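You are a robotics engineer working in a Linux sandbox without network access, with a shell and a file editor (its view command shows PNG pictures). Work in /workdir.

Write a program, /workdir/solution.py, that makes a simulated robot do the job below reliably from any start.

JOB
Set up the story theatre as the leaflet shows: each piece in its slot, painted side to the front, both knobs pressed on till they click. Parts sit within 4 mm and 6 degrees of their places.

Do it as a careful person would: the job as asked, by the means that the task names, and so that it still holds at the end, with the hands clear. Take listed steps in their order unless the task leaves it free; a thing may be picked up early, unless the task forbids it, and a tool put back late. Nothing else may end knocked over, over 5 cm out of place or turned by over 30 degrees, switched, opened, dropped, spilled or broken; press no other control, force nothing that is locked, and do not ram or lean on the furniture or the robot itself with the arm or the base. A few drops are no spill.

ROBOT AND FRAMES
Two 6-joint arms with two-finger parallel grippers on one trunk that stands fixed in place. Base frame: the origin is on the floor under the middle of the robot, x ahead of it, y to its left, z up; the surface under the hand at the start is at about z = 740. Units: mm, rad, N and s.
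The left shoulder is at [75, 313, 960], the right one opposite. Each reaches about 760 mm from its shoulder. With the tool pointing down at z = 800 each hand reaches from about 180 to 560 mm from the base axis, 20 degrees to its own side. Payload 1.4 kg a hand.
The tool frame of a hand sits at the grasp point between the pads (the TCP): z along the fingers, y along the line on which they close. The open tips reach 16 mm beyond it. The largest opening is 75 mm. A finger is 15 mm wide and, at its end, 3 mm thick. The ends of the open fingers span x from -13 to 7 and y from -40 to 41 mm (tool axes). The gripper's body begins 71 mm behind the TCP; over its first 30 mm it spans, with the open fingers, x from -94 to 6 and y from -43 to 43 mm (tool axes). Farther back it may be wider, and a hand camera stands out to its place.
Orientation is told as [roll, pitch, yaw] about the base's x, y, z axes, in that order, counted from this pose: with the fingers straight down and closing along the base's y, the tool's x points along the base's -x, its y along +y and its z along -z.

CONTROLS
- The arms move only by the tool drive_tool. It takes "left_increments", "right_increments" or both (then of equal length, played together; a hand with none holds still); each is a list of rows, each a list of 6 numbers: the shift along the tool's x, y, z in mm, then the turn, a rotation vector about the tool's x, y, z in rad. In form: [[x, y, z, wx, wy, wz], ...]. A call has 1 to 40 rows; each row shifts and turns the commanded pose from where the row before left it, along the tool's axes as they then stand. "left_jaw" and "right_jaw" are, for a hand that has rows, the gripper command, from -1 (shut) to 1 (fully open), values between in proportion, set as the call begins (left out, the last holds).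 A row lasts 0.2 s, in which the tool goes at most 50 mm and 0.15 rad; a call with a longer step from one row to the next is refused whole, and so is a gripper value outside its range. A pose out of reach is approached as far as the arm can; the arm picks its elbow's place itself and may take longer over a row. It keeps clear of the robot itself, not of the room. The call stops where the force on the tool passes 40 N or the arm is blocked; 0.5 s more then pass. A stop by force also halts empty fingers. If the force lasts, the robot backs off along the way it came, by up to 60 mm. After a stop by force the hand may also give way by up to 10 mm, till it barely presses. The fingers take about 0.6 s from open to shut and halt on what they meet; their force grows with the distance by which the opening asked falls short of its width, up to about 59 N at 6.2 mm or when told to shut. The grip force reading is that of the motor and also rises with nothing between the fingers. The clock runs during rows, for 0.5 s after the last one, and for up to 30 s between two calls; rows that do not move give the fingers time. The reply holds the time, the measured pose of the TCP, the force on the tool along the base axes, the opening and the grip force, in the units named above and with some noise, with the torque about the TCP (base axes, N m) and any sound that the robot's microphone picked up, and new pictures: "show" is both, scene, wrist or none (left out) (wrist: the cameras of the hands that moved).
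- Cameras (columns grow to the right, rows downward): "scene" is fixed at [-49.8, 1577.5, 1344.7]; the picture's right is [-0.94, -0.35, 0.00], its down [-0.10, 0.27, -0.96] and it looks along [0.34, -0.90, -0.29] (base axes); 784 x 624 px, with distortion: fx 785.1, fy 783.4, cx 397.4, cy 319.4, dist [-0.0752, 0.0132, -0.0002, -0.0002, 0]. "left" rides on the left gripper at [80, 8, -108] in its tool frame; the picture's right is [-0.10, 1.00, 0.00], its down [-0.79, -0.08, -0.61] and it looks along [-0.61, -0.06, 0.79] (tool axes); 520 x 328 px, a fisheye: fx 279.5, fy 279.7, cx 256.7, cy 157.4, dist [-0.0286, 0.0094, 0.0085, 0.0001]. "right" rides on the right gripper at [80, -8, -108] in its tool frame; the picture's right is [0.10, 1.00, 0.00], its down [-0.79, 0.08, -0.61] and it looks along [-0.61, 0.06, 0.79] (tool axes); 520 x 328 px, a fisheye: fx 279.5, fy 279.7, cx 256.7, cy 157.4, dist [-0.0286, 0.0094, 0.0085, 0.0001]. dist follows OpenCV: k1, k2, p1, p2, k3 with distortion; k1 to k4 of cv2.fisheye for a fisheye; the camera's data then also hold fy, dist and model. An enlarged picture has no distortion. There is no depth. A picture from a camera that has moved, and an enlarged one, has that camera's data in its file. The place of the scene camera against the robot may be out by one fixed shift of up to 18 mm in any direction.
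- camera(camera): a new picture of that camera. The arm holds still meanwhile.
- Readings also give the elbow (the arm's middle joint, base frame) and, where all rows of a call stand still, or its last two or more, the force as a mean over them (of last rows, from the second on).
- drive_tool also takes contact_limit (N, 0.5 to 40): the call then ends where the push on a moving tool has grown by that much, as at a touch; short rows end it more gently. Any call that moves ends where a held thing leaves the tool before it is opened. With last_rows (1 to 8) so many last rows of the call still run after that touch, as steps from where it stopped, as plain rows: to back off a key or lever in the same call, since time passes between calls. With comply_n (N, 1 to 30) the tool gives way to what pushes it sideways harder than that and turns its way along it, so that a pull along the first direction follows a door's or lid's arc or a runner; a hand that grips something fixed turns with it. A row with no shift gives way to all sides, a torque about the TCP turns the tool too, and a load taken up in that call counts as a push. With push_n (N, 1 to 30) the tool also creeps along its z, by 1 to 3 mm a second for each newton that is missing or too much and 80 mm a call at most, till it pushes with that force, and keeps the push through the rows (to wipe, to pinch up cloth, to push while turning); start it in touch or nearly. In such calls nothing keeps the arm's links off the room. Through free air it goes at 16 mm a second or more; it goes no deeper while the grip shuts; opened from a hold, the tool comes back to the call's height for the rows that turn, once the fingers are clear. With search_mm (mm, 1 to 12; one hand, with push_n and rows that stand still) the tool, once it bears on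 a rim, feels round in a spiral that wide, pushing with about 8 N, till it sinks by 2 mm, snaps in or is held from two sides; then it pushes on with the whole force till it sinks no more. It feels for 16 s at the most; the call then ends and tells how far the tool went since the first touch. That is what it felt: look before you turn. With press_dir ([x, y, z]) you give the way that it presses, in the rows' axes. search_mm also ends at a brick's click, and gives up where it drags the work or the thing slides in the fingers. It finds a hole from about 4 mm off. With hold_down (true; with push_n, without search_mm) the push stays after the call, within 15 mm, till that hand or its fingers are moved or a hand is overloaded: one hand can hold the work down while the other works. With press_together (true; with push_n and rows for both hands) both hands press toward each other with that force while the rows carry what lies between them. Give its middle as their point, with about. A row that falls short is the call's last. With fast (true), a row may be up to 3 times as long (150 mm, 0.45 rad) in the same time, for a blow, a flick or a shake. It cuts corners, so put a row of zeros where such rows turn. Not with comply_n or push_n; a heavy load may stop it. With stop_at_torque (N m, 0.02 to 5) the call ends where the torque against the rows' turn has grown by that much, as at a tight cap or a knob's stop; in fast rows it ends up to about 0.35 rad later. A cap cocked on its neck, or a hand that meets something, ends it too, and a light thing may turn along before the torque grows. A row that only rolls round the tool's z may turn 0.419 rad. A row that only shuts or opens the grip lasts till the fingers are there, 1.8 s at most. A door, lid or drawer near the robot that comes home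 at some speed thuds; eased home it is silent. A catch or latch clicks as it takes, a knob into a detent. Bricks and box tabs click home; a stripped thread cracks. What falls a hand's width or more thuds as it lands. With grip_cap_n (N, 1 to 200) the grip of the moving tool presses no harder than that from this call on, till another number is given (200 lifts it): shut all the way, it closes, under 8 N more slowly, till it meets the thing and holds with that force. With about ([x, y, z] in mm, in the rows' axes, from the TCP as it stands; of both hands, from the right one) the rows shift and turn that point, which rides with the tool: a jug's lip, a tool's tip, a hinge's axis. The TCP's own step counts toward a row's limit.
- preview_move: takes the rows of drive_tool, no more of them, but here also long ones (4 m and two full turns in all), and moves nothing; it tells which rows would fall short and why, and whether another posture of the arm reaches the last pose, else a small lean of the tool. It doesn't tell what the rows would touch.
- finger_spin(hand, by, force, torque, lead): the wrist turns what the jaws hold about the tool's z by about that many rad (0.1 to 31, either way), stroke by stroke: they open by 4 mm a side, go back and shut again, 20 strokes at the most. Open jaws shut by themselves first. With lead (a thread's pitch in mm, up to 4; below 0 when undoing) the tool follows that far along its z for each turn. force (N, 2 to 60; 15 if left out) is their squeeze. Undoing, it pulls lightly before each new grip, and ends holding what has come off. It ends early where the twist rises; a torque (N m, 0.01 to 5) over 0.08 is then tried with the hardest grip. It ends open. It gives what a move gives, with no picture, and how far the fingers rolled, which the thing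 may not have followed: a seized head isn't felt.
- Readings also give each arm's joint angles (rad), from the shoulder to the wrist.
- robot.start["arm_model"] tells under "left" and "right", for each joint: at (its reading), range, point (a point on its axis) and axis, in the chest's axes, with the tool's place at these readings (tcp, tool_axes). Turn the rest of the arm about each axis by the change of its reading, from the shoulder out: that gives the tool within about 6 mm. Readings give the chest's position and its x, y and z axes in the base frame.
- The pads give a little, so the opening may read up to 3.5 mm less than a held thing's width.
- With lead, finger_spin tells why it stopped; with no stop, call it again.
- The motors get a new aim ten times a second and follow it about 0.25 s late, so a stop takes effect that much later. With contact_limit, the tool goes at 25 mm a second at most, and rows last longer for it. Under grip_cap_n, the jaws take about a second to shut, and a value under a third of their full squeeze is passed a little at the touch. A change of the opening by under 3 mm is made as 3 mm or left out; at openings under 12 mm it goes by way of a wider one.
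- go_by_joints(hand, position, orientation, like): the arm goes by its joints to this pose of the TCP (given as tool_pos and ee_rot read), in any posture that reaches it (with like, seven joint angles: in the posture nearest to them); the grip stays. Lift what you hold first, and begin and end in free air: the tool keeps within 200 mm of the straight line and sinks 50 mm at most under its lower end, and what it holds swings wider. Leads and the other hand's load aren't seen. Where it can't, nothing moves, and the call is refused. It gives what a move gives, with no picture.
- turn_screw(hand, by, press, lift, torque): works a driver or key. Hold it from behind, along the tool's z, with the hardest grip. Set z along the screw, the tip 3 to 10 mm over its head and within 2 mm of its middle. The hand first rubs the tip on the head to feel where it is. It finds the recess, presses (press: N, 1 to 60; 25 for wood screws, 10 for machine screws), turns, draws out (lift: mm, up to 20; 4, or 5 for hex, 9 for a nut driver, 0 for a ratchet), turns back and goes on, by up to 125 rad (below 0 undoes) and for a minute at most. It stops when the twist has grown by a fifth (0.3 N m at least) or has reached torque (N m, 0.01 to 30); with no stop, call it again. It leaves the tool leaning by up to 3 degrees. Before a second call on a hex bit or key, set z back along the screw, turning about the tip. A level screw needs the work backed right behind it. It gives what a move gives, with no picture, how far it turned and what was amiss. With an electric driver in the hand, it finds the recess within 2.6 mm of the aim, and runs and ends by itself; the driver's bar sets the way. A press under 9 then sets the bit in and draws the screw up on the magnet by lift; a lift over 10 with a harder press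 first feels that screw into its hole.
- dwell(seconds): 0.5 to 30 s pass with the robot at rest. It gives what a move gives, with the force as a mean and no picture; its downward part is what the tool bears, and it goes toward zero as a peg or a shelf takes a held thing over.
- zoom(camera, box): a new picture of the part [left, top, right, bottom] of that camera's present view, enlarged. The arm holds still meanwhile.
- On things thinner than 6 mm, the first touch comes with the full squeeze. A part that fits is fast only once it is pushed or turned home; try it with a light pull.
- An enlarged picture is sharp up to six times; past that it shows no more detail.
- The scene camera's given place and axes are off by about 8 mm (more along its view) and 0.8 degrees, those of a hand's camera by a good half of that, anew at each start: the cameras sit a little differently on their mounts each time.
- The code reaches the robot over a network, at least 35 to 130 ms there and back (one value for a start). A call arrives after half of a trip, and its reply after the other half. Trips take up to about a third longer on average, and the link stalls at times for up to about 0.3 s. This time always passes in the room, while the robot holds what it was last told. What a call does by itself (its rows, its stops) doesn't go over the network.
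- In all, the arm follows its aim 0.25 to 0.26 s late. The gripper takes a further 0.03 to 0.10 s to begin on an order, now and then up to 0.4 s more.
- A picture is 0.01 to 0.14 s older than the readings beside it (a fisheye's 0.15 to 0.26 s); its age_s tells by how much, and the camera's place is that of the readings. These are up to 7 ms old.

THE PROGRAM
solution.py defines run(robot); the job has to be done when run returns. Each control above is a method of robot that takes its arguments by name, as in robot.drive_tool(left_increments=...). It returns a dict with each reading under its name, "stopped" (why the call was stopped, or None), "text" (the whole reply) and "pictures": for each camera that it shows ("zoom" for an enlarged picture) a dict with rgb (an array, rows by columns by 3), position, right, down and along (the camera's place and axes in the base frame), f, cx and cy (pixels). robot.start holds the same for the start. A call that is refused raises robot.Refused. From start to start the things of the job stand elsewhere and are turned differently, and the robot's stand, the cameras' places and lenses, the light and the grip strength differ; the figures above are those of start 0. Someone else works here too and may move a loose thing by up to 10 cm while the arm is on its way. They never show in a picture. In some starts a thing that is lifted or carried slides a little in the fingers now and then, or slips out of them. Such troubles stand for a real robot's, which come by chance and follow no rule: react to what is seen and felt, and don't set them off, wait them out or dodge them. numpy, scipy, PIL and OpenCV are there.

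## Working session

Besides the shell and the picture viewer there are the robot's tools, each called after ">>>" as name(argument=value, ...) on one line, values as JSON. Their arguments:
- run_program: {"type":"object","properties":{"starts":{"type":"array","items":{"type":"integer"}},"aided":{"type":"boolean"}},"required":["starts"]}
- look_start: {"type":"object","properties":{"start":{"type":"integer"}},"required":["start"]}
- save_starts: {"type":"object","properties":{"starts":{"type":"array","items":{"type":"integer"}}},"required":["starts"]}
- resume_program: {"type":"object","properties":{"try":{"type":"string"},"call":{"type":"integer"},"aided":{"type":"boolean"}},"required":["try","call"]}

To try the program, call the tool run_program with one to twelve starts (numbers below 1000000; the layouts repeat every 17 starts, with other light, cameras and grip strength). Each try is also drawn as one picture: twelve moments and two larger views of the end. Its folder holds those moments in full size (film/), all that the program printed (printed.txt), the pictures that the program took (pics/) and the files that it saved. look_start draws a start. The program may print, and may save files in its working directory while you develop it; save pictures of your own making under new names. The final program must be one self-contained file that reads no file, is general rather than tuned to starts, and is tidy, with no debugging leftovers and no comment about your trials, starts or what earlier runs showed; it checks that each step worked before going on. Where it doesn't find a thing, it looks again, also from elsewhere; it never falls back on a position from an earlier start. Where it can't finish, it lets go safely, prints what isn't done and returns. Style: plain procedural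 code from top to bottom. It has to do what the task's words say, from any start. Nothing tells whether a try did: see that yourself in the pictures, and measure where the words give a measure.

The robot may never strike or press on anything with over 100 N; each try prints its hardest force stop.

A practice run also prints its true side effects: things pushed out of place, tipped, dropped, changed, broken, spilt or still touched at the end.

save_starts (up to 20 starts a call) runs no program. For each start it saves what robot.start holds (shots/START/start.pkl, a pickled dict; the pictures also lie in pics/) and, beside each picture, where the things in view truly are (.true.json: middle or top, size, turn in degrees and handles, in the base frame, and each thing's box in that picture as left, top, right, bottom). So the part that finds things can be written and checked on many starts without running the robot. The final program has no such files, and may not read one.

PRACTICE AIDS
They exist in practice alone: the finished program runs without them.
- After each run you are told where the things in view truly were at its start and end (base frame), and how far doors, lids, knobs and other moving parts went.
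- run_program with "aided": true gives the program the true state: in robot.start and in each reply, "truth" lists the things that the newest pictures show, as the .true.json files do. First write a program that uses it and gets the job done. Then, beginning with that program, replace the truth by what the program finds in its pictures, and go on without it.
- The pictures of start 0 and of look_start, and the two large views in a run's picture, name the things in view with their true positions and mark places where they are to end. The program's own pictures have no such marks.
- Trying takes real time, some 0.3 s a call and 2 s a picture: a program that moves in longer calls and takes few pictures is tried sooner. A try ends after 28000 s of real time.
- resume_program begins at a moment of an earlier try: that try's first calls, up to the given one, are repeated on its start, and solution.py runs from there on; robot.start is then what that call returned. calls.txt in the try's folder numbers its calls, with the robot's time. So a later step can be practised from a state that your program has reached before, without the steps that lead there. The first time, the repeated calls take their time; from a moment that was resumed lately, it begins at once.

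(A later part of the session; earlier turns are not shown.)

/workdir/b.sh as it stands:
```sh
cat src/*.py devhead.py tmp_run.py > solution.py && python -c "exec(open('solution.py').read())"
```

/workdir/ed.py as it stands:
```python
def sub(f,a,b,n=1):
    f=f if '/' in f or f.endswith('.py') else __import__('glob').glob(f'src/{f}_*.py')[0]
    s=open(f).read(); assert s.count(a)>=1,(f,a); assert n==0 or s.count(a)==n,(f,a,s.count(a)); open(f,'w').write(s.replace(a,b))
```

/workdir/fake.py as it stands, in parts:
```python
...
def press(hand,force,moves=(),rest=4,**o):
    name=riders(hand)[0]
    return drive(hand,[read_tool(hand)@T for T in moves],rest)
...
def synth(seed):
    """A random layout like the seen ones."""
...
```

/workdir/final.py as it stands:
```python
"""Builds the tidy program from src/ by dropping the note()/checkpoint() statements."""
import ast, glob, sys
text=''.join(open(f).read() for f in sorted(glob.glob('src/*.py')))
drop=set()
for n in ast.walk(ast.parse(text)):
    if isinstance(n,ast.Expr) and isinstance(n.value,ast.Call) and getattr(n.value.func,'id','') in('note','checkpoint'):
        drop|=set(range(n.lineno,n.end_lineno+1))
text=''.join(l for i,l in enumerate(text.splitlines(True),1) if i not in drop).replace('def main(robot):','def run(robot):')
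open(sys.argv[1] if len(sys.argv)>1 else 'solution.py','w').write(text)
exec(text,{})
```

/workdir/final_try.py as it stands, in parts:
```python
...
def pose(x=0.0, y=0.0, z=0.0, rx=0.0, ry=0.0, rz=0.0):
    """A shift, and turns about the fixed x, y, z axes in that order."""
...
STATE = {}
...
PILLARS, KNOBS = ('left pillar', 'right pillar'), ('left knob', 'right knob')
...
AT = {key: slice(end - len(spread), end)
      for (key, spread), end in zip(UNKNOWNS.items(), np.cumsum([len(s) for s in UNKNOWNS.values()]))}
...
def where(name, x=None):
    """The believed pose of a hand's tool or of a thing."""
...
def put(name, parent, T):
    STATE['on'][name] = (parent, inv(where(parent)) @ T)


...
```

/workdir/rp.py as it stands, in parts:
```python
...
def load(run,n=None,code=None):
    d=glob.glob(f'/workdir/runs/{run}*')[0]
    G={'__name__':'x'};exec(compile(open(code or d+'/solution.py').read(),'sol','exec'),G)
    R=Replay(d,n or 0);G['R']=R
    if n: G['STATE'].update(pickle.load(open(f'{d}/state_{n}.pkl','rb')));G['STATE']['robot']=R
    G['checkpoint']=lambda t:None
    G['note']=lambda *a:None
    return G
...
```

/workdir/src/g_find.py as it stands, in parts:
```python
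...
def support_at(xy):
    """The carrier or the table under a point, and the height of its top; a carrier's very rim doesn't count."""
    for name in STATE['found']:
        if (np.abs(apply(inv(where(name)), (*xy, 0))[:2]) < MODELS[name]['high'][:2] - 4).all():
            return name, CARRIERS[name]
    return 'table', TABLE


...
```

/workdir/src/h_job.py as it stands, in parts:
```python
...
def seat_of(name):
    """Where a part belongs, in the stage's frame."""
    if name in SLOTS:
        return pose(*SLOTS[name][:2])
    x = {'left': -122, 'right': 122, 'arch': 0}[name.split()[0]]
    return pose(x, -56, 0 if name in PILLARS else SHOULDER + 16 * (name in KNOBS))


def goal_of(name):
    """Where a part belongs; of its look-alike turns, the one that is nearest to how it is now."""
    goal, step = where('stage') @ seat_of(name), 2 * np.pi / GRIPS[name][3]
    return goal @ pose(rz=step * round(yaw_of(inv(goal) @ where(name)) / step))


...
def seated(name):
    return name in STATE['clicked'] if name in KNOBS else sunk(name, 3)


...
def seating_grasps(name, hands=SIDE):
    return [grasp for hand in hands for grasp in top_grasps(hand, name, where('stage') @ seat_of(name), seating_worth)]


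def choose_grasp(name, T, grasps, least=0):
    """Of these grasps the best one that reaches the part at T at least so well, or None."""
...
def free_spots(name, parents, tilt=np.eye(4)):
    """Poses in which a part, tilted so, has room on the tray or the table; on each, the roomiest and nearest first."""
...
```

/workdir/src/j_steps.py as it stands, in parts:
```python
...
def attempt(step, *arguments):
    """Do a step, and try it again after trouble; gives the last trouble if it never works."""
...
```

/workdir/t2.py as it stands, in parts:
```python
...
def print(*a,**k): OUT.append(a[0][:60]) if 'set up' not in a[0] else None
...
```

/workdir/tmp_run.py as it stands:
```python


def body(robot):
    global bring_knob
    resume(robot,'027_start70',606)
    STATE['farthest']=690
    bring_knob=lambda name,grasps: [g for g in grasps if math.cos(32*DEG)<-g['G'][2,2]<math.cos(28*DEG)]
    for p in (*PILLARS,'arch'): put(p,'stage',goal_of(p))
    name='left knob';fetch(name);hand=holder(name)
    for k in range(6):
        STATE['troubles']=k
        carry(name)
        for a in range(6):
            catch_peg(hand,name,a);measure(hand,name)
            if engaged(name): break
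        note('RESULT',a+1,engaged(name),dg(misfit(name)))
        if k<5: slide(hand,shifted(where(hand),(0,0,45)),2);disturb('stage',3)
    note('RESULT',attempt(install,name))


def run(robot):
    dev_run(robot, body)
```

>>> resume_program(try="027_start70", call=606)

```text
start 70: the program ran to its end; ended at 1463 s after 166 calls; force stops 0; side effects: theatre arch is still touched; picture: runs/032_start70/film.png
truly, at the start (base frame, mm): theatre stage middle [533.0, 52.0, 751.0], turned -84.0 degrees; toy sheep middle [337.0, 441.0, 767.0], turned -73.0 degrees; toy duck middle [360.0, 366.0, 766.0], turned -73.0 degrees; toy hare middle [382.0, 294.0, 773.0], turned -73.0 degrees; apple tree middle [402.0, 469.0, 797.0], turned -73.0 degrees; meadow gate middle [427.0, 387.0, 774.0], turned -73.0 degrees; toy barn middle [452.0, 306.0, 788.0], turned -73.0 degrees; meadow backdrop middle [580.0, 434.0, 812.0], turned -73.0 degrees; left stage curtain middle [489.0, 459.0, 810.0], turned -73.0 degrees; right stage curtain middle [518.0, 363.0, 810.0], turned -73.0 degrees; stage arch middle [284.0, -197.0, 760.0], turned 88.0 degrees; stage pillar middle [563.0, -261.0, 829.0], turned -91.0 degrees; stage pillar middle [562.0, -341.0, 829.0], turned -91.0 degrees; round knob middle [423.0, -260.0, 757.0], turned -91.0 degrees; round knob middle [416.0, -317.0, 757.0], turned 25.0 degrees; scenery board middle [470.0, 401.0, 748.0], turned -73.0 degrees
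truly, at the end (base frame, mm): theatre stage middle [331.0, 47.0, 751.0], turned -86.0 degrees; toy sheep middle [311.0, 95.0, 773.0], turned -86.0 degrees; toy duck middle [315.0, 44.0, 772.0], turned -86.0 degrees; toy hare middle [318.0, -2.0, 779.0], turned -86.0 degrees; apple tree middle [348.0, 117.0, 803.0], turned -86.0 degrees; meadow gate middle [353.0, 51.0, 780.0], turned -85.0 degrees; toy barn middle [357.0, -17.0, 794.0], turned -86.0 degrees; meadow backdrop middle [391.0, 52.0, 818.0], turned -86.0 degrees; left stage curtain middle [268.0, 132.0, 816.0], turned -86.0 degrees; right stage curtain middle [281.0, -45.0, 816.0], turned -85.0 degrees; stage arch middle [265.0, 40.0, 908.0], turned 94.0 degrees; stage pillar middle [262.0, 163.0, 832.0], turned 4.0 degrees; stage pillar middle [279.0, -80.0, 832.0], turned 4.0 degrees; round knob middle [423.0, -260.0, 757.0], turned -91.0 degrees; round knob middle [257.0, 162.0, 915.0], turned 172.0 degrees; scenery board middle [458.0, 400.0, 748.0], turned -78.0 degrees
calls 166 sim 1462.8 real 605 cpu 19
```

```bash
cd /workdir && grep "RESULT\|TROUBLE\|grasp\|\] knob" runs/032_start70/log.txt | cut -c1-130; tail -12 runs/032_start70/log.txt | cut -c1-200; ls runs/032_start70/film; python - <<'EOF'
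import pickle,numpy as np
s,R=pickle.load(open('/workdir/runs/032_start70/rec.pkl','rb'))
for n,k,r in R[-5:]: print(n,np.round(np.sum(k['right_increments'],0),2),k.get('right_jaw'),r['right_tool_pos'],r['right_ee_rot'],r['right_finger_gap'],r['right_ft_force'])
EOF
```

```text
[1] grasp right left knob [  6.73  -0.    21.66  46.59  -0.   173.87] [0.23, 0.4, 0.4]
[10] at grasp [-0.17 -1.43  1.38  0.13 -0.18 -0.26]
[28] RESULT 1 True [-1.38 -0.54  1.95  0.13  1.82  0.49]
[76] RESULT 4 True [-0.16 -0.64  1.8   0.08  0.51  0.08]
[89] RESULT 1 True [-1.11 -0.63  2.16 -0.21  1.22 -0.13]
[115] RESULT 2 True [-1.05 -0.15  2.02 -0.11  0.84 -0.3 ]
[134] RESULT 1 True [-1.09 -0.86  2.08  0.17 -0.11 -0.08]
[150] RESULT 1 True [-3.84 -2.54  0.18 -0.16  1.51  1.  ]
[154] knob 6 [-6.69 -2.45 -0.1  -0.05  2.14  0.81] [-1.03 -2.54  7.53] None
[155] knob 10 [-6.37 -1.09 -1.45 -0.21  1.32  0.28] [-1.82 -2.55 11.96] None
[156] knob 14 [-4.65  0.87 -2.05 -0.18  1.07 -0.24] [-1.29 -1.89 13.75] None
[157] knob 18 [-4.84  0.1  -3.2   0.26  1.49 -0.27] [-0.34 -1.61 18.21] None
[158] knob 22 [-6.5   0.86 -6.74  0.15  1.74 -0.33] [-1.03 -1.82 21.27] None
[162] knob 6 [-3.09 -0.6   2.22 -0.21  0.48 -0.48] [1.   3.42 8.4 ] None
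[163] knob 10 [-5.5  -1.06  1.25 -0.32  1.69 -0.32] [ 0.52  3.32 10.8 ] None
[164] knob 14 [-4.51 -1.73 -0.84 -0.4   1.57  0.28] [-1.36 -0.08 14.29] None
[166] RESULT None
[161] wider lz stage 6 0.16 0.8 [ 1.73 -0.36 -0.01]
[161] sight lz stage 0.8
[161] thing left knob 0.56 [-3.32  0.51 -0.97  0.    0.01 -0.  ]
[161] thing left knob 0.57 [-3.37  0.5  -0.95  0.   -0.   -0.  ]
[161] measured left knob [-0.22 -0.56  2.24 -0.04 -2.35 -0.43]
[162] knob 6 [-3.09 -0.6   2.22 -0.21  0.48 -0.48] [1.   3.42 8.4 ] None
[163] knob 10 [-5.5  -1.06  1.25 -0.32  1.69 -0.32] [ 0.52  3.32 10.8 ] None
[163]    TEXT heard: snap
[164] knob 14 [-4.51 -1.73 -0.84 -0.4   1.57  0.28] [-1.36 -0.08 14.29] None
[165] opened [ 2.32 -0.69 -1.06  0.12  1.03 -0.08]
[166] checkpoint done left knob
[166] RESULT None
00_1189s.png
01_1189s.png
02_1256s.png
03_1256s.png
04_1256s.png
05_1322s.png
06_1322s.png
07_1393s.png
08_1393s.png
09_1393s.png
10_1463s.png
11_1463s.png
drive_tool [ 1.22 -0.64 -0.17 -0.   -0.04 -0.01] None [259.1, 168.7, 932.4] [0.014, -0.578, 1.11] 19.2 [1.3, 6.9, 9.5]
drive_tool [ 2.46 -0.63 -1.55 -0.    0.01 -0.01] None [259.5, 170.5, 931.4] [0.016, -0.599, 1.112] 19.2 [1.1, 3.6, 13.5]
drive_tool [ 3.96 -1.02 -2.8   0.    0.03 -0.01] None [258.6, 169.9, 929.3] [0.017, -0.597, 1.122] 19.2 [-2.4, -3.0, 12.1]
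drive_tool [0. 0. 0. 0. 0. 0.] -0.08799999999999997 [258.1, 167.4, 928.8] [0.014, -0.579, 1.124] 33.9 [-2.5, -4.7, 12.9]
drive_tool [ -2.9    0.9  -18.01  -0.    -0.02   0.  ] None [249.1, 145.8, 926.9] [0.005, -0.501, 1.128] 34.3 [2.2, 6.1, 0.3]
```

```bash
cd /workdir && python - <<'EOF'
from ed import sub
sub('h','''over its place; with no click, ease off."""''','''over its place; then ease off."""''')
sub('h','''    if not seated(name):
        press(hand, 1, rest=8)
''','''    press(hand, 1, rest=8)
''')
EOF
printf '\n\ndef run(robot):\n    dev_run(robot, main)\n' > tmp_run.py; sh b.sh; cat > t41.py <<'EOF'
exec(open('fake.py').read())
rb=synth(118);STATE.update(pickle.load(open('/tmp/syn118.pkl','rb')));rb.r=STATE['reply'];STATE['x'][AT['board']]=STATE['board was']
for p in (*PILLARS,'arch'): STATE['on'][p]=('stage',seat_of(p))
n='left knob';gs=seating_grasps(n,['left'])
sl=lambda g:round(np.degrees(np.arccos(-g['G'][2,2])))
print(STATE['edge'],STATE['x'][AT['tray']],{s:round(float(max(g['last'] for g in gs if sl(g)==s)),2) for s in set(map(sl,gs))})
for x in range(440,319,-20):
    print(x,*[(lambda g:f"{sl(g):2d}/{g['first']*100:2.0f}" if g else '  -  ')(choose_grasp(n,pose(x,y,support_at((x,y))[1]),gs,.2)) for y in range(-80,-221,-20)])
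print([T[:2,3].round().tolist() for T in free_spots(n,['tray','table']) if -250<T[1,3]<0 and T[0,3]<460])
EOF
python t41.py
```

```text
(298.910343140027, 0) [ 535.23 -218.54   -1.58] {0: 0.32, 36: 0.4, 6: 0.39, 42: 0.39, 12: 0.41, 48: 0.37, 18: 0.42, 24: 0.43, 30: 0.4}
440   -     -   36/40 36/26 36/39 36/30 36/21   -  
420   -     -   30/37 36/36 36/40 36/39 36/24 48/39
400   -     -   30/40 36/40 42/39 48/36   -     -  
380   -     -     -     -     -     -     -     -  
360   -   12/40 18/38 18/34 24/38 42/38 48/29   -  
340   -    6/39 12/38 18/38 18/32 24/41 30/40 30/35
320   -    6/40 12/39 18/38 18/38 18/24 30/40 30/40
[[426.0, -177.0], [456.0, -147.0], [426.0, -127.0], [425.0, -217.0], [457.0, -107.0], [340.0, -240.0], [340.0, -200.0], [340.0, -160.0], [340.0, -120.0], [360.0, -80.0]]
```

```bash
cd /workdir && cat >> t41.py <<'EOF'
def note(*a):
    if a[0] in('grasp','TROUBLE','SHORT','meeting'): print(*a,where('left knob')[:3,3].round(),flush=True)
print(attempt(install,n))
EOF
python t41.py | tail -4; cp -r src src_033
```

```text
[[426.0, -177.0], [456.0, -147.0], [426.0, -127.0], [425.0, -217.0], [457.0, -107.0], [340.0, -240.0], [340.0, -200.0], [340.0, -160.0], [340.0, -120.0], [360.0, -80.0]]
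grasp right left knob [ -0.    -8.18  20.09  32.85 -32.85  85.58] [np.float64(0.17), np.float32(0.39), np.float64(0.39)] [ 461. -258.  746.]
grasp left left knob [  0.     4.99  19.89 -14.13 -14.13 -89.19] [np.float64(0.34), np.float32(0.22), np.float64(0.36)] [520.  40. 740.]
None
```

>>> run_program(starts=[75,76,77,78,79,84,87,88,80,81,82,83])

```text
start 75: the program ran to its end; ended at 1200 s after 587 calls; force stops 0; side effects: none; picture: runs/033_start75/film.png
truly, at the start (base frame, mm): theatre stage middle [409.0, 51.0, 751.0], turned 171.0 degrees; toy sheep middle [290.0, 423.0, 767.0], turned -76.0 degrees; toy duck middle [309.0, 347.0, 766.0], turned -76.0 degrees; toy hare middle [326.0, 274.0, 773.0], turned -76.0 degrees; apple tree middle [356.0, 447.0, 797.0], turned -76.0 degrees; meadow gate middle [376.0, 365.0, 774.0], turned -76.0 degrees; toy barn middle [397.0, 282.0, 788.0], turned -76.0 degrees; meadow backdrop middle [532.0, 403.0, 812.0], turned -76.0 degrees; left stage curtain middle [442.0, 433.0, 810.0], turned -76.0 degrees; right stage curtain middle [466.0, 336.0, 810.0], turned -76.0 degrees; stage arch middle [450.0, -167.0, 766.0], turned 6.0 degrees; stage pillar middle [527.0, -234.0, 829.0], turned -84.0 degrees; stage pillar middle [535.0, -314.0, 829.0], turned -84.0 degrees; round knob middle [387.0, -248.0, 757.0], turned -84.0 degrees; round knob middle [387.0, -288.0, 757.0], turned 126.0 degrees; scenery board middle [420.0, 376.0, 748.0], turned -76.0 degrees
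truly, at the end (base frame, mm): theatre stage middle [346.0, 57.0, 751.0], turned -90.0 degrees; toy sheep middle [329.0, 106.0, 773.0], turned -89.0 degrees; toy duck middle [330.0, 55.0, 772.0], turned -90.0 degrees; toy hare middle [330.0, 9.0, 779.0], turned -90.0 degrees; apple tree middle [368.0, 125.0, 803.0], turned -89.0 degrees; meadow gate middle [368.0, 59.0, 780.0], turned -90.0 degrees; toy barn middle [368.0, -9.0, 794.0], turned -90.0 degrees; meadow backdrop middle [406.0, 57.0, 818.0], turned -90.0 degrees; left stage curtain middle [290.0, 146.0, 816.0], turned -90.0 degrees; right stage curtain middle [290.0, -32.0, 816.0], turned -90.0 degrees; stage arch middle [289.0, 56.0, 907.0], turned 90.0 degrees; stage pillar middle [289.0, 179.0, 831.0], turned 0.0 degrees; stage pillar middle [290.0, -65.0, 831.0], turned 0.0 degrees; round knob middle [290.0, -65.0, 914.0], turned -56.0 degrees; round knob middle [289.0, 179.0, 914.0], turned -156.0 degrees; scenery board middle [420.0, 376.0, 748.0], turned -76.0 degrees
The theatre is set up.
calls 587 sim 1199.7 real 1980 cpu 110

start 76: the program ran to its end; ended at 1670 s after 844 calls; force stops 0; side effects: none; picture: runs/033_start76/film.png
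truly, at the start (base frame, mm): theatre stage middle [570.0, -38.0, 751.0], turned 179.0 degrees; toy sheep middle [385.0, 347.0, 767.0], turned -97.0 degrees; toy duck middle [376.0, 269.0, 766.0], turned -97.0 degrees; toy hare middle [367.0, 195.0, 773.0], turned -97.0 degrees; apple tree middle [456.0, 346.0, 797.0], turned -97.0 degrees; meadow gate middle [446.0, 262.0, 774.0], turned -97.0 degrees; toy barn middle [436.0, 178.0, 788.0], turned -97.0 degrees; meadow backdrop middle [605.0, 243.0, 812.0], turned -97.0 degrees; left stage curtain middle [531.0, 302.0, 810.0], turned -97.0 degrees; right stage curtain middle [519.0, 203.0, 810.0], turned -97.0 degrees; stage arch middle [388.0, -40.0, 760.0], turned 91.0 degrees; stage pillar middle [550.0, -324.0, 829.0], turned -89.0 degrees; stage pillar middle [551.0, -404.0, 829.0], turned -89.0 degrees; round knob middle [410.0, -325.0, 757.0], turned -89.0 degrees; round knob middle [425.0, -410.0, 757.0], turned 40.0 degrees; theatre tray middle [480.0, -330.0, 750.0], turned -89.0 degrees
truly, at the end (base frame, mm): theatre stage middle [373.0, 0.0, 751.0], turned -93.0 degrees; toy sheep middle [360.0, 50.0, 773.0], turned -93.0 degrees; toy duck middle [357.0, -1.0, 772.0], turned -92.0 degrees; toy hare middle [355.0, -47.0, 779.0], turned -93.0 degrees; apple tree middle [398.0, 67.0, 803.0], turned -93.0 degrees; meadow gate middle [395.0, 1.0, 780.0], turned -93.0 degrees; toy barn middle [392.0, -67.0, 794.0], turned -93.0 degrees; meadow backdrop middle [433.0, -3.0, 818.0], turned -93.0 degrees; left stage curtain middle [322.0, 91.0, 816.0], turned -93.0 degrees; right stage curtain middle [313.0, -86.0, 816.0], turned -92.0 degrees; stage arch middle [318.0, 3.0, 907.0], turned 87.0 degrees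; stage pillar middle [323.0, 125.0, 831.0], turned -3.0 degrees; stage pillar middle [312.0, -119.0, 831.0], turned -3.0 degrees; round knob middle [312.0, -118.0, 914.0], turned 14.0 degrees; round knob middle [323.0, 125.0, 914.0], turned 140.0 degrees; theatre tray middle [480.0, -330.0, 750.0], turned -89.0 degrees
The theatre is set up.
calls 844 sim 1669.7 real 2578 cpu 141

start 77: the program ran to its end; ended at 1441 s after 729 calls; force stops 0; side effects: none; picture: runs/033_start77/film.png
truly, at the start (base frame, mm): theatre stage middle [531.0, 152.0, 751.0], turned 179.0 degrees; toy sheep middle [318.0, 517.0, 767.0], turned -87.0 degrees; toy duck middle [322.0, 439.0, 766.0], turned -87.0 degrees; toy hare middle [326.0, 364.0, 773.0], turned -87.0 degrees; apple tree middle [387.0, 529.0, 797.0], turned -87.0 degrees; meadow gate middle [392.0, 444.0, 774.0], turned -87.0 degrees; toy barn middle [397.0, 359.0, 788.0], turned -87.0 degrees; meadow backdrop middle [552.0, 453.0, 812.0], turned -87.0 degrees; left stage curtain middle [469.0, 498.0, 810.0], turned -87.0 degrees; right stage curtain middle [475.0, 398.0, 810.0], turned -87.0 degrees; stage arch middle [311.0, 96.0, 760.0], turned -93.0 degrees; stage pillar middle [544.0, -222.0, 829.0], turned -80.0 degrees; stage pillar middle [558.0, -301.0, 829.0], turned -80.0 degrees; round knob middle [401.0, -212.0, 757.0], turned -44.0 degrees; round knob middle [421.0, -326.0, 757.0], turned -80.0 degrees; scenery board middle [437.0, 446.0, 748.0], turned -87.0 degrees
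truly, at the end (base frame, mm): theatre stage middle [342.0, 52.0, 751.0], turned -92.0 degrees; toy duck middle [325.0, 51.0, 772.0], turned -92.0 degrees; toy hare middle [324.0, 5.0, 779.0], turned -92.0 degrees; apple tree middle [366.0, 120.0, 803.0], turned -92.0 degrees; meadow gate middle [364.0, 54.0, 780.0], turned -92.0 degrees; toy barn middle [361.0, -14.0, 794.0], turned -93.0 degrees; meadow backdrop middle [402.0, 50.0, 818.0], turned -92.0 degrees; left stage curtain middle [289.0, 143.0, 816.0], turned -93.0 degrees; right stage curtain middle [282.0, -34.0, 816.0], turned -92.0 degrees; stage arch middle [286.0, 54.0, 907.0], turned -92.0 degrees; stage pillar middle [291.0, 176.0, 831.0], turned -2.0 degrees; stage pillar middle [281.0, -67.0, 831.0], turned -2.0 degrees; round knob middle [291.0, 176.0, 914.0], turned 58.0 degrees; round knob middle [281.0, -67.0, 914.0], turned 12.0 degrees; scenery board middle [438.0, 442.0, 748.0], turned -89.0 degrees; theatre tray middle [476.0, -240.0, 750.0], turned -80.0 degrees
The theatre is set up.
calls 729 sim 1441.2 real 2319 cpu 119

start 78: the program ran to its end; ended at 1463 s after 719 calls; force stops 0; side effects: none; picture: runs/033_start78/film.png
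truly, at the start (base frame, mm): theatre stage middle [380.0, 89.0, 751.0], turned 34.0 degrees; toy sheep middle [312.0, 553.0, 767.0], turned -105.0 degrees; toy duck middle [292.0, 478.0, 766.0], turned -105.0 degrees; toy hare middle [273.0, 406.0, 773.0], turned -105.0 degrees; apple tree middle [382.0, 543.0, 797.0], turned -105.0 degrees; meadow gate middle [360.0, 461.0, 774.0], turned -105.0 degrees; toy barn middle [338.0, 379.0, 788.0], turned -105.0 degrees; meadow backdrop middle [515.0, 420.0, 812.0], turned -105.0 degrees; left stage curtain middle [450.0, 489.0, 810.0], turned -105.0 degrees; right stage curtain middle [425.0, 393.0, 810.0], turned -105.0 degrees; stage arch middle [411.0, -134.0, 766.0], turned 0.0 degrees; stage pillar middle [481.0, -209.0, 829.0], turned -90.0 degrees; stage pillar middle [481.0, -289.0, 829.0], turned -90.0 degrees; round knob middle [333.0, -178.0, 757.0], turned 28.0 degrees; round knob middle [341.0, -289.0, 757.0], turned -90.0 degrees; scenery board middle [404.0, 450.0, 748.0], turned -105.0 degrees
truly, at the end (base frame, mm): theatre stage middle [338.0, 79.0, 751.0], turned -92.0 degrees; toy sheep middle [324.0, 128.0, 773.0], turned -93.0 degrees; toy duck middle [321.0, 78.0, 772.0], turned -92.0 degrees; toy hare middle [320.0, 31.0, 779.0], turned -92.0 degrees; apple tree middle [363.0, 146.0, 803.0], turned -92.0 degrees; meadow gate middle [360.0, 80.0, 780.0], turned -92.0 degrees; toy barn middle [357.0, 12.0, 794.0], turned -92.0 degrees; meadow backdrop middle [398.0, 76.0, 818.0], turned -92.0 degrees; left stage curtain middle [285.0, 170.0, 816.0], turned -93.0 degrees; right stage curtain middle [278.0, -8.0, 816.0], turned -91.0 degrees; stage arch middle [282.0, 81.0, 907.0], turned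 88.0 degrees; stage pillar middle [287.0, 203.0, 831.0], turned -3.0 degrees; stage pillar middle [277.0, -40.0, 831.0], turned -2.0 degrees; round knob middle [287.0, 203.0, 914.0], turned 56.0 degrees; round knob middle [277.0, -40.0, 914.0], turned -80.0 degrees; scenery board middle [404.0, 450.0, 748.0], turned -101.0 degrees
The theatre is set up.
calls 719 sim 1462.9 real 2235 cpu 124

start 79: the program ran to its end; ended at 1536 s after 777 calls; force stops 0; side effects: none; picture: runs/033_start79/film.png
truly, at the start (base frame, mm): theatre stage middle [546.0, 81.0, 751.0], turned -8.0 degrees; toy sheep middle [398.0, 417.0, 767.0], turned -84.0 degrees; toy duck middle [406.0, 339.0, 766.0], turned -84.0 degrees; toy hare middle [414.0, 265.0, 773.0], turned -84.0 degrees; apple tree middle [467.0, 432.0, 797.0], turned -84.0 degrees; meadow gate middle [476.0, 348.0, 774.0], turned -84.0 degrees; toy barn middle [484.0, 263.0, 788.0], turned -84.0 degrees; meadow backdrop middle [635.0, 364.0, 812.0], turned -84.0 degrees; left stage curtain middle [550.0, 405.0, 810.0], turned -84.0 degrees; right stage curtain middle [560.0, 306.0, 810.0], turned -84.0 degrees; stage arch middle [550.0, -130.0, 766.0], turned -14.0 degrees; stage pillar middle [599.0, -220.0, 829.0], turned -104.0 degrees; stage pillar middle [580.0, -297.0, 829.0], turned -104.0 degrees; round knob middle [464.0, -186.0, 757.0], turned -104.0 degrees; round knob middle [444.0, -264.0, 757.0], turned -104.0 degrees; theatre tray middle [530.0, -208.0, 750.0], turned -104.0 degrees
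truly, at the end (base frame, mm): theatre stage middle [373.0, 136.0, 751.0], turned -88.0 degrees; toy sheep middle [356.0, 184.0, 773.0], turned -89.0 degrees; toy duck middle [358.0, 134.0, 772.0], turned -88.0 degrees; toy hare middle [359.0, 88.0, 779.0], turned -89.0 degrees; apple tree middle [394.0, 205.0, 803.0], turned -88.0 degrees; meadow gate middle [395.0, 139.0, 780.0], turned -88.0 degrees; toy barn middle [397.0, 71.0, 794.0], turned -88.0 degrees; meadow backdrop middle [433.0, 138.0, 818.0], turned -88.0 degrees; left stage curtain middle [315.0, 224.0, 816.0], turned -88.0 degrees; right stage curtain middle [320.0, 46.0, 816.0], turned -88.0 degrees; stage arch middle [318.0, 135.0, 907.0], turned 92.0 degrees; stage pillar middle [314.0, 257.0, 831.0], turned 2.0 degrees; stage pillar middle [321.0, 13.0, 831.0], turned 2.0 degrees; round knob middle [321.0, 13.0, 914.0], turned -42.0 degrees; round knob middle [314.0, 257.0, 914.0], turned 85.0 degrees; scenery board middle [361.0, 421.0, 748.0], turned -86.0 degrees
The theatre is set up.
calls 777 sim 1536.2 real 2456 cpu 132

start 84: the program ran to its end; ended at 1307 s after 632 calls; force stops 0; side effects: none; picture: runs/033_start84/film.png
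truly, at the start (base frame, mm): theatre stage middle [356.0, 142.0, 751.0], turned 90.0 degrees; toy sheep middle [321.0, 507.0, 767.0], turned -81.0 degrees; toy duck middle [333.0, 430.0, 766.0], turned -81.0 degrees; toy hare middle [345.0, 356.0, 773.0], turned -81.0 degrees; apple tree middle [389.0, 526.0, 797.0], turned -81.0 degrees; meadow gate middle [402.0, 442.0, 774.0], turned -81.0 degrees; toy barn middle [415.0, 358.0, 788.0], turned -81.0 degrees; meadow backdrop middle [560.0, 466.0, 812.0], turned -81.0 degrees; left stage curtain middle [474.0, 503.0, 810.0], turned -81.0 degrees; right stage curtain middle [489.0, 405.0, 810.0], turned -81.0 degrees; stage arch middle [484.0, -140.0, 766.0], turned 8.0 degrees; stage pillar middle [563.0, -205.0, 829.0], turned -82.0 degrees; stage pillar middle [573.0, -284.0, 829.0], turned -82.0 degrees; round knob middle [424.0, -224.0, 757.0], turned -82.0 degrees; round knob middle [435.0, -303.0, 757.0], turned -82.0 degrees; scenery board middle [447.0, 449.0, 748.0], turned -81.0 degrees
truly, at the end (base frame, mm): theatre stage middle [338.0, 82.0, 751.0], turned -90.0 degrees; toy duck middle [322.0, 81.0, 772.0], turned -90.0 degrees; toy hare middle [322.0, 34.0, 779.0], turned -90.0 degrees; apple tree middle [361.0, 150.0, 803.0], turned -90.0 degrees; meadow gate middle [360.0, 84.0, 780.0], turned -90.0 degrees; toy barn middle [360.0, 16.0, 794.0], turned -91.0 degrees; meadow backdrop middle [398.0, 82.0, 818.0], turned -90.0 degrees; left stage curtain middle [283.0, 171.0, 816.0], turned -90.0 degrees; right stage curtain middle [282.0, -6.0, 816.0], turned -90.0 degrees; stage arch middle [283.0, 83.0, 907.0], turned 90.0 degrees; stage pillar middle [283.0, 204.0, 831.0], turned 0.0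 degrees; stage pillar middle [282.0, -40.0, 831.0], turned 0.0 degrees; round knob middle [283.0, 204.0, 914.0], turned 117.0 degrees; round knob middle [282.0, -40.0, 914.0], turned -5.0 degrees; scenery board middle [449.0, 443.0, 748.0], turned -83.0 degrees; theatre tray middle [494.0, -219.0, 750.0], turned -82.0 degrees
The theatre is set up.
calls 632 sim 1306.9 real 2079 cpu 128

start 87: the program ran to its end; ended at 1367 s after 672 calls; force stops 0; side effects: none; picture: runs/033_start87/film.png
truly, at the start (base frame, mm): theatre stage middle [533.0, 52.0, 751.0], turned -84.0 degrees; toy sheep middle [337.0, 441.0, 767.0], turned -73.0 degrees; toy duck middle [360.0, 366.0, 766.0], turned -73.0 degrees; toy hare middle [382.0, 294.0, 773.0], turned -73.0 degrees; apple tree middle [402.0, 469.0, 797.0], turned -73.0 degrees; meadow gate middle [427.0, 387.0, 774.0], turned -73.0 degrees; toy barn middle [452.0, 306.0, 788.0], turned -73.0 degrees; meadow backdrop middle [580.0, 434.0, 812.0], turned -73.0 degrees; left stage curtain middle [489.0, 459.0, 810.0], turned -73.0 degrees; right stage curtain middle [518.0, 363.0, 810.0], turned -73.0 degrees; stage arch middle [284.0, -197.0, 760.0], turned 88.0 degrees; stage pillar middle [563.0, -261.0, 829.0], turned -91.0 degrees; stage pillar middle [562.0, -341.0, 829.0], turned -91.0 degrees; round knob middle [423.0, -260.0, 757.0], turned -91.0 degrees; round knob middle [416.0, -317.0, 757.0], turned 25.0 degrees; scenery board middle [470.0, 401.0, 748.0], turned -73.0 degrees
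truly, at the end (base frame, mm): theatre stage middle [327.0, 40.0, 751.0], turned -87.0 degrees; toy sheep middle [309.0, 88.0, 773.0], turned -87.0 degrees; toy duck middle [312.0, 38.0, 772.0], turned -87.0 degrees; toy hare middle [314.0, -9.0, 779.0], turned -87.0 degrees; apple tree middle [346.0, 109.0, 803.0], turned -87.0 degrees; meadow gate middle [349.0, 43.0, 780.0], turned -87.0 degrees; toy barn middle [353.0, -25.0, 794.0], turned -87.0 degrees; meadow backdrop middle [387.0, 43.0, 818.0], turned -87.0 degrees; left stage curtain middle [267.0, 126.0, 816.0], turned -87.0 degrees; right stage curtain middle [276.0, -52.0, 816.0], turned -86.0 degrees; stage arch middle [271.0, 37.0, 907.0], turned 93.0 degrees; stage pillar middle [265.0, 159.0, 831.0], turned 3.0 degrees; stage pillar middle [277.0, -85.0, 831.0], turned 3.0 degrees; round knob middle [277.0, -85.0, 914.0], turned -14.0 degrees; round knob middle [265.0, 159.0, 914.0], turned 171.0 degrees; scenery board middle [469.0, 404.0, 748.0], turned -72.0 degrees
The theatre is set up.
calls 672 sim 1366.5 real 2185 cpu 116

start 88: the program ran to its end; ended at 1782 s after 853 calls; force stops 0; side effects: none; picture: runs/033_start88/film.png
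truly, at the start (base frame, mm): theatre stage middle [318.0, 9.0, 751.0], turned -173.0 degrees; toy sheep middle [262.0, 484.0, 767.0], turned -100.0 degrees; toy duck middle [248.0, 407.0, 766.0], turned -100.0 degrees; toy hare middle [234.0, 333.0, 773.0], turned -100.0 degrees; apple tree middle [332.0, 479.0, 797.0], turned -100.0 degrees; meadow gate middle [317.0, 395.0, 774.0], turned -100.0 degrees; toy barn middle [302.0, 312.0, 788.0], turned -100.0 degrees; meadow backdrop middle [474.0, 366.0, 812.0], turned -100.0 degrees; left stage curtain middle [405.0, 430.0, 810.0], turned -100.0 degrees; right stage curtain middle [387.0, 332.0, 810.0], turned -100.0 degrees; stage arch middle [347.0, -188.0, 766.0], turned 0.0 degrees; stage pillar middle [417.0, -264.0, 829.0], turned -90.0 degrees; stage pillar middle [416.0, -344.0, 829.0], turned -90.0 degrees; round knob middle [277.0, -262.0, 757.0], turned -90.0 degrees; round knob middle [276.0, -342.0, 757.0], turned -90.0 degrees; theatre tray middle [347.0, -268.0, 750.0], turned -90.0 degrees
truly, at the end (base frame, mm): theatre stage middle [343.0, 58.0, 751.0], turned -89.0 degrees; toy sheep middle [326.0, 106.0, 773.0], turned -89.0 degrees; toy duck middle [327.0, 56.0, 772.0], turned -89.0 degrees; toy hare middle [328.0, 9.0, 779.0], turned -89.0 degrees; apple tree middle [364.0, 126.0, 803.0], turned -89.0 degrees; meadow gate middle [365.0, 60.0, 780.0], turned -89.0 degrees; toy barn middle [367.0, -8.0, 794.0], turned -89.0 degrees; meadow backdrop middle [403.0, 59.0, 818.0], turned -89.0 degrees; left stage curtain middle [285.0, 145.0, 816.0], turned -89.0 degrees; right stage curtain middle [289.0, -32.0, 816.0], turned -89.0 degrees; stage arch middle [287.0, 57.0, 907.0], turned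 91.0 degrees; stage pillar middle [284.0, 179.0, 831.0], turned 1.0 degrees; stage pillar middle [290.0, -65.0, 831.0], turned -89.0 degrees; round knob middle [284.0, 179.0, 914.0], turned 35.0 degrees; round knob middle [290.0, -65.0, 914.0], turned 62.0 degrees; scenery board middle [361.0, 389.0, 748.0], turned -99.0 degrees
The theatre is set up.
calls 853 sim 1782.4 real 3161 cpu 212

start 80: the program ran to its end; ended at 1273 s after 617 calls; force stops 0; side effects: none; picture: runs/033_start80/film.png
truly, at the start (base frame, mm): theatre stage middle [480.0, -55.0, 751.0], turned 98.0 degrees; toy sheep middle [393.0, 330.0, 767.0], turned -84.0 degrees; toy duck middle [401.0, 252.0, 766.0], turned -84.0 degrees; toy hare middle [410.0, 178.0, 773.0], turned -84.0 degrees; apple tree middle [461.0, 346.0, 797.0], turned -84.0 degrees; meadow gate middle [471.0, 261.0, 774.0], turned -84.0 degrees; toy barn middle [480.0, 177.0, 788.0], turned -84.0 degrees; meadow backdrop middle [630.0, 279.0, 812.0], turned -84.0 degrees; left stage curtain middle [545.0, 320.0, 810.0], turned -84.0 degrees; right stage curtain middle [556.0, 221.0, 810.0], turned -84.0 degrees; stage arch middle [532.0, -301.0, 766.0], turned 5.0 degrees; stage pillar middle [608.0, -370.0, 829.0], turned -85.0 degrees; stage pillar middle [614.0, -449.0, 829.0], turned -85.0 degrees; round knob middle [468.0, -381.0, 757.0], turned -85.0 degrees; round knob middle [472.0, -437.0, 757.0], turned -108.0 degrees; scenery board middle [516.0, 267.0, 748.0], turned -84.0 degrees
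truly, at the end (base frame, mm): theatre stage middle [375.0, -38.0, 751.0], turned -95.0 degrees; toy hare middle [355.0, -85.0, 779.0], turned -95.0 degrees; apple tree middle [403.0, 27.0, 803.0], turned -95.0 degrees; meadow gate middle [397.0, -38.0, 780.0], turned -95.0 degrees; toy barn middle [391.0, -106.0, 794.0], turned -95.0 degrees; meadow backdrop middle [435.0, -44.0, 818.0], turned -95.0 degrees; left stage curtain middle [328.0, 55.0, 816.0], turned -95.0 degrees; right stage curtain middle [311.0, -121.0, 816.0], turned -96.0 degrees; stage arch middle [319.0, -33.0, 907.0], turned 85.0 degrees; stage pillar middle [331.0, 88.0, 831.0], turned -6.0 degrees; stage pillar middle [308.0, -154.0, 831.0], turned -6.0 degrees; round knob middle [308.0, -154.0, 914.0], turned 46.0 degrees; round knob middle [331.0, 88.0, 914.0], turned -9.0 degrees; scenery board middle [519.0, 264.0, 748.0], turned -83.0 degrees; theatre tray middle [538.0, -380.0, 750.0], turned -85.0 degrees
The theatre is set up.
calls 617 sim 1272.9 real 1983 cpu 125

start 81: the program ran to its end; ended at 1414 s after 711 calls; force stops 0; side effects: none; picture: runs/033_start81/film.png
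truly, at the start (base frame, mm): theatre stage middle [373.0, -110.0, 751.0], turned 36.0 degrees; toy sheep middle [285.0, 327.0, 767.0], turned -95.0 degrees; toy duck middle [278.0, 249.0, 766.0], turned -95.0 degrees; toy hare middle [272.0, 174.0, 773.0], turned -95.0 degrees; apple tree middle [356.0, 329.0, 797.0], turned -95.0 degrees; meadow gate middle [348.0, 244.0, 774.0], turned -95.0 degrees; toy barn middle [341.0, 159.0, 788.0], turned -95.0 degrees; meadow backdrop middle [508.0, 230.0, 812.0], turned -95.0 degrees; left stage curtain middle [432.0, 287.0, 810.0], turned -95.0 degrees; right stage curtain middle [424.0, 187.0, 810.0], turned -95.0 degrees; stage arch middle [384.0, -376.0, 766.0], turned -6.0 degrees; stage pillar middle [446.0, -457.0, 829.0], turned -96.0 degrees; stage pillar middle [439.0, -537.0, 829.0], turned -96.0 degrees; round knob middle [302.0, -329.0, 757.0], turned 176.0 degrees; round knob middle [299.0, -523.0, 757.0], turned -96.0 degrees; scenery board middle [393.0, 240.0, 748.0], turned -95.0 degrees
truly, at the end (base frame, mm): theatre stage middle [330.0, -55.0, 751.0], turned -89.0 degrees; toy sheep middle [313.0, -7.0, 773.0], turned -89.0 degrees; toy duck middle [314.0, -57.0, 772.0], turned -89.0 degrees; toy hare middle [315.0, -104.0, 779.0], turned -89.0 degrees; apple tree middle [350.0, 13.0, 803.0], turned -89.0 degrees; meadow gate middle [352.0, -53.0, 780.0], turned -88.0 degrees; toy barn middle [353.0, -120.0, 794.0], turned -89.0 degrees; meadow backdrop middle [390.0, -54.0, 818.0], turned -89.0 degrees; left stage curtain middle [272.0, 32.0, 816.0], turned -89.0 degrees; right stage curtain middle [276.0, -145.0, 816.0], turned -89.0 degrees; stage arch middle [274.0, -56.0, 907.0],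 turned 91.0 degrees; stage pillar middle [271.0, 66.0, 831.0], turned 1.0 degrees; stage pillar middle [277.0, -178.0, 831.0], turned 1.0 degrees; round knob middle [277.0, -178.0, 914.0], turned 147.0 degrees; round knob middle [271.0, 66.0, 914.0], turned 40.0 degrees; theatre tray middle [376.0, -455.0, 750.0], turned -96.0 degrees
The theatre is set up.
calls 711 sim 1414.2 real 2272 cpu 121

start 82: the program ran to its end; ended at 1332 s after 643 calls; force stops 0; side effects: none; picture: runs/033_start82/film.png
truly, at the start (base frame, mm): theatre stage middle [425.0, -5.0, 751.0], turned -26.0 degrees; toy sheep middle [359.0, 390.0, 767.0], turned -100.0 degrees; toy duck middle [346.0, 313.0, 766.0], turned -100.0 degrees; toy hare middle [334.0, 240.0, 773.0], turned -100.0 degrees; apple tree middle [430.0, 387.0, 797.0], turned -100.0 degrees; meadow gate middle [415.0, 303.0, 774.0], turned -100.0 degrees; toy barn middle [401.0, 219.0, 788.0], turned -100.0 degrees; meadow backdrop middle [573.0, 276.0, 812.0], turned -100.0 degrees; left stage curtain middle [503.0, 339.0, 810.0], turned -100.0 degrees; right stage curtain middle [486.0, 240.0, 810.0], turned -100.0 degrees; stage arch middle [483.0, -235.0, 766.0], turned -9.0 degrees; stage pillar middle [541.0, -320.0, 829.0], turned -99.0 degrees; stage pillar middle [529.0, -399.0, 829.0], turned -99.0 degrees; round knob middle [402.0, -299.0, 757.0], turned -99.0 degrees; round knob middle [375.0, -361.0, 757.0], turned 140.0 degrees; scenery board middle [460.0, 295.0, 748.0], turned -100.0 degrees
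truly, at the end (base frame, mm): theatre stage middle [332.0, 0.0, 751.0], turned -91.0 degrees; toy sheep middle [317.0, 49.0, 773.0], turned -91.0 degrees; toy duck middle [316.0, -1.0, 772.0], turned -90.0 degrees; toy hare middle [316.0, -47.0, 779.0], turned -91.0 degrees; apple tree middle [356.0, 68.0, 803.0], turned -91.0 degrees; meadow gate middle [354.0, 2.0, 780.0], turned -91.0 degrees; toy barn middle [353.0, -66.0, 794.0], turned -91.0 degrees; meadow backdrop middle [392.0, -1.0, 818.0], turned -91.0 degrees; left stage curtain middle [278.0, 90.0, 816.0], turned -90.0 degrees; right stage curtain middle [275.0, -88.0, 816.0], turned -91.0 degrees; stage arch middle [277.0, 1.0, 907.0], turned 89.0 degrees; stage pillar middle [279.0, 123.0, 831.0], turned -1.0 degrees; stage pillar middle [274.0, -120.0, 831.0], turned -1.0 degrees; round knob middle [279.0, 123.0, 914.0], turned 12.0 degrees; round knob middle [274.0, -120.0, 914.0], turned -143.0 degrees; scenery board middle [459.0, 302.0, 748.0], turned -96.0 degrees
The theatre is set up.
calls 643 sim 1332.3 real 2085 cpu 113

start 83: the program ran to its end; ended at 1403 s after 688 calls; force stops 0; side effects: none; picture: runs/033_start83/film.png
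truly, at the start (base frame, mm): theatre stage middle [540.0, 50.0, 751.0], turned 89.0 degrees; toy sheep middle [363.0, 479.0, 767.0], turned -93.0 degrees; toy duck middle [359.0, 401.0, 766.0], turned -93.0 degrees; toy hare middle [356.0, 326.0, 773.0], turned -93.0 degrees; apple tree middle [433.0, 484.0, 797.0], turned -93.0 degrees; meadow gate middle [429.0, 399.0, 774.0], turned -93.0 degrees; toy barn middle [426.0, 314.0, 788.0], turned -93.0 degrees; meadow backdrop middle [589.0, 391.0, 812.0], turned -93.0 degrees; left stage curtain middle [512.0, 445.0, 810.0], turned -93.0 degrees; right stage curtain middle [507.0, 345.0, 810.0], turned -93.0 degrees; stage arch middle [503.0, -218.0, 766.0], turned -3.0 degrees; stage pillar middle [569.0, -297.0, 829.0], turned -93.0 degrees; stage pillar middle [564.0, -377.0, 829.0], turned -93.0 degrees; round knob middle [429.0, -289.0, 757.0], turned -93.0 degrees; round knob middle [438.0, -380.0, 757.0], turned -104.0 degrees; scenery board middle [474.0, 397.0, 748.0], turned -93.0 degrees
truly, at the end (base frame, mm): theatre stage middle [380.0, 12.0, 751.0], turned -84.0 degrees; toy sheep middle [360.0, 59.0, 773.0], turned -84.0 degrees; toy duck middle [365.0, 9.0, 772.0], turned -84.0 degrees; apple tree middle [395.0, 82.0, 803.0], turned -84.0 degrees; toy barn middle [408.0, -52.0, 794.0], turned -84.0 degrees; meadow backdrop middle [440.0, 18.0, 818.0], turned -84.0 degrees; left stage curtain middle [316.0, 95.0, 816.0], turned -84.0 degrees; right stage curtain middle [333.0, -82.0, 816.0], turned -84.0 degrees; stage arch middle [325.0, 6.0, 907.0], turned 96.0 degrees; stage pillar middle [313.0, 128.0, 831.0], turned 6.0 degrees; stage pillar middle [337.0, -115.0, 831.0], turned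 5.0 degrees; round knob middle [337.0, -114.0, 914.0], turned -6.0 degrees; round knob middle [313.0, 128.0, 914.0], turned 30.0 degrees; scenery board middle [469.0, 400.0, 748.0], turned -92.0 degrees; theatre tray middle [499.0, -298.0, 750.0], turned -93.0 degrees
The theatre is set up.
calls 688 sim 1402.7 real 2288 cpu 118
```

```bash
cd /workdir && for d in runs/033_*; do echo "$(basename $d): $(grep -h 'TROUBLE\|heard: [^s]' $d/log.txt | sed 's/TROUBLE the //; s/ *TEXT heard://' | uniq -c | sed -E 's/^ +1 //; s/^ +//' | tr '\n' ';' | cut -c1-600)"; done; grep "\] way\|\] now\|working\|\] pinch " runs/033_start79/log.txt | cut -c1-110 | uniq | tail -22; cat > t42.py <<'EOF'
import re,glob,sys
for d in sorted(glob.glob(f'runs/{sys.argv[1]}_*')):
    n=0;o=[]
    for l in open(d+'/log.txt'):
        if '] corner' in l or re.search(r'\] over -?1 ',l): n+=1
        if 'checkpoint done' in l: o.append(n);n=0
    print(d[-2:],*[f'{x:2d}' for x in o],[int(x) for x in re.findall(r'snap\n.*knob (\d+)',open(d+'/log.txt').read())])
EOF
python t42.py 033
```

```text
033_start75: 
033_start76: 
033_start77: 
033_start78: 
033_start79: [48] stage is not where it had been;8 [513] board has no room to slide;
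033_start80: [21] stage is not where it had been;
033_start81: 
033_start82: 
033_start83: 
033_start84: 
033_start87: 
033_start88: [563] stage is not where it had been;[592] stage is not where it had been;[613] stage is not where it had been;[635] stage is not where it had been;[650] stage is not where it had been;[665] stage is not where it had been;[681] stage is not where it had been;[729] arch has moved;
[18] way board 6 33.72
[18] pinch left [  0.   -45.    25.27  23.49  -0.   178.46] 8 40.0 6 6
[31] now [535.65 383.38 -86.06] [536.33 389.24 275.62]
[31] way board 6 57.59
[31] pinch left [  0.   -45.    25.27  23.49  -0.   178.46] 8 40.0 6 6
[45] now [535.83 414.7  -88.3 ] [535.65 423.38 -86.06]
[45] working place [392.   117.21 -89.93]
[45] way stage 36 17.26
[45] pinch left [ -7.02  41.     8.46   0.   -24.     0.  ] 29.6 9 36 36
[50] working place [392.   118.18 -89.8 ]
[50] way stage 39 17.88
[50] pinch left [ -7.02  41.     8.46   0.   -24.     0.  ] 29.6 9 39 39
[66] now [392.53 119.6  -89.95] [392.   118.18 270.23]
[281] way board 18 8.42
[281] pinch left [  5.18 -80.    10.46  37.42  -0.   176.07] 61.6 7 18 18
[296] now [376.86 422.75 -86.23] [371.96 428.84 -85.18]
[513] way board 36 -21.55
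75  1  1  1  1  1  1  1  1  1  1  1  2  1  1 [18, 6]
76  1  1  3  1  1  1  3  1  1  1  1  9  1  1 [14, 6]
77  1  1  1  1  1  1  1  1  1  2  1  6  1  1 [18, 14]
78  1  1  1  1  1  1  1  1  1  2  2  1  1  1 [18, 18]
79  1  2  1  1  1  2  3  1  1  1  1  4  1  1 [18, 6]
80  1  1  1  1  1  1  1  1  1  1  1  1  1  1 [10, 18]
81  1  1  1  1  1  1  6  1  1  1  1  4  1  1 [10, 18]
82  1  1  1  1  1  1  1  1  1  1  1  2  1  1 [6, 14]
83  1  1  1  1  1  1  3  1  1  1  1  2  1  1 [18, 14]
84  1  1  1  1  1  1  1  1  1  1  1  1  1  1 [10, 6]
87  2  1  1  1  1  1  1  1  1  1  1  2  1  1 [18, 14]
88  1  3  2  1  1  1  1  1  1  1  3  2  2  1 [14, 10]
```

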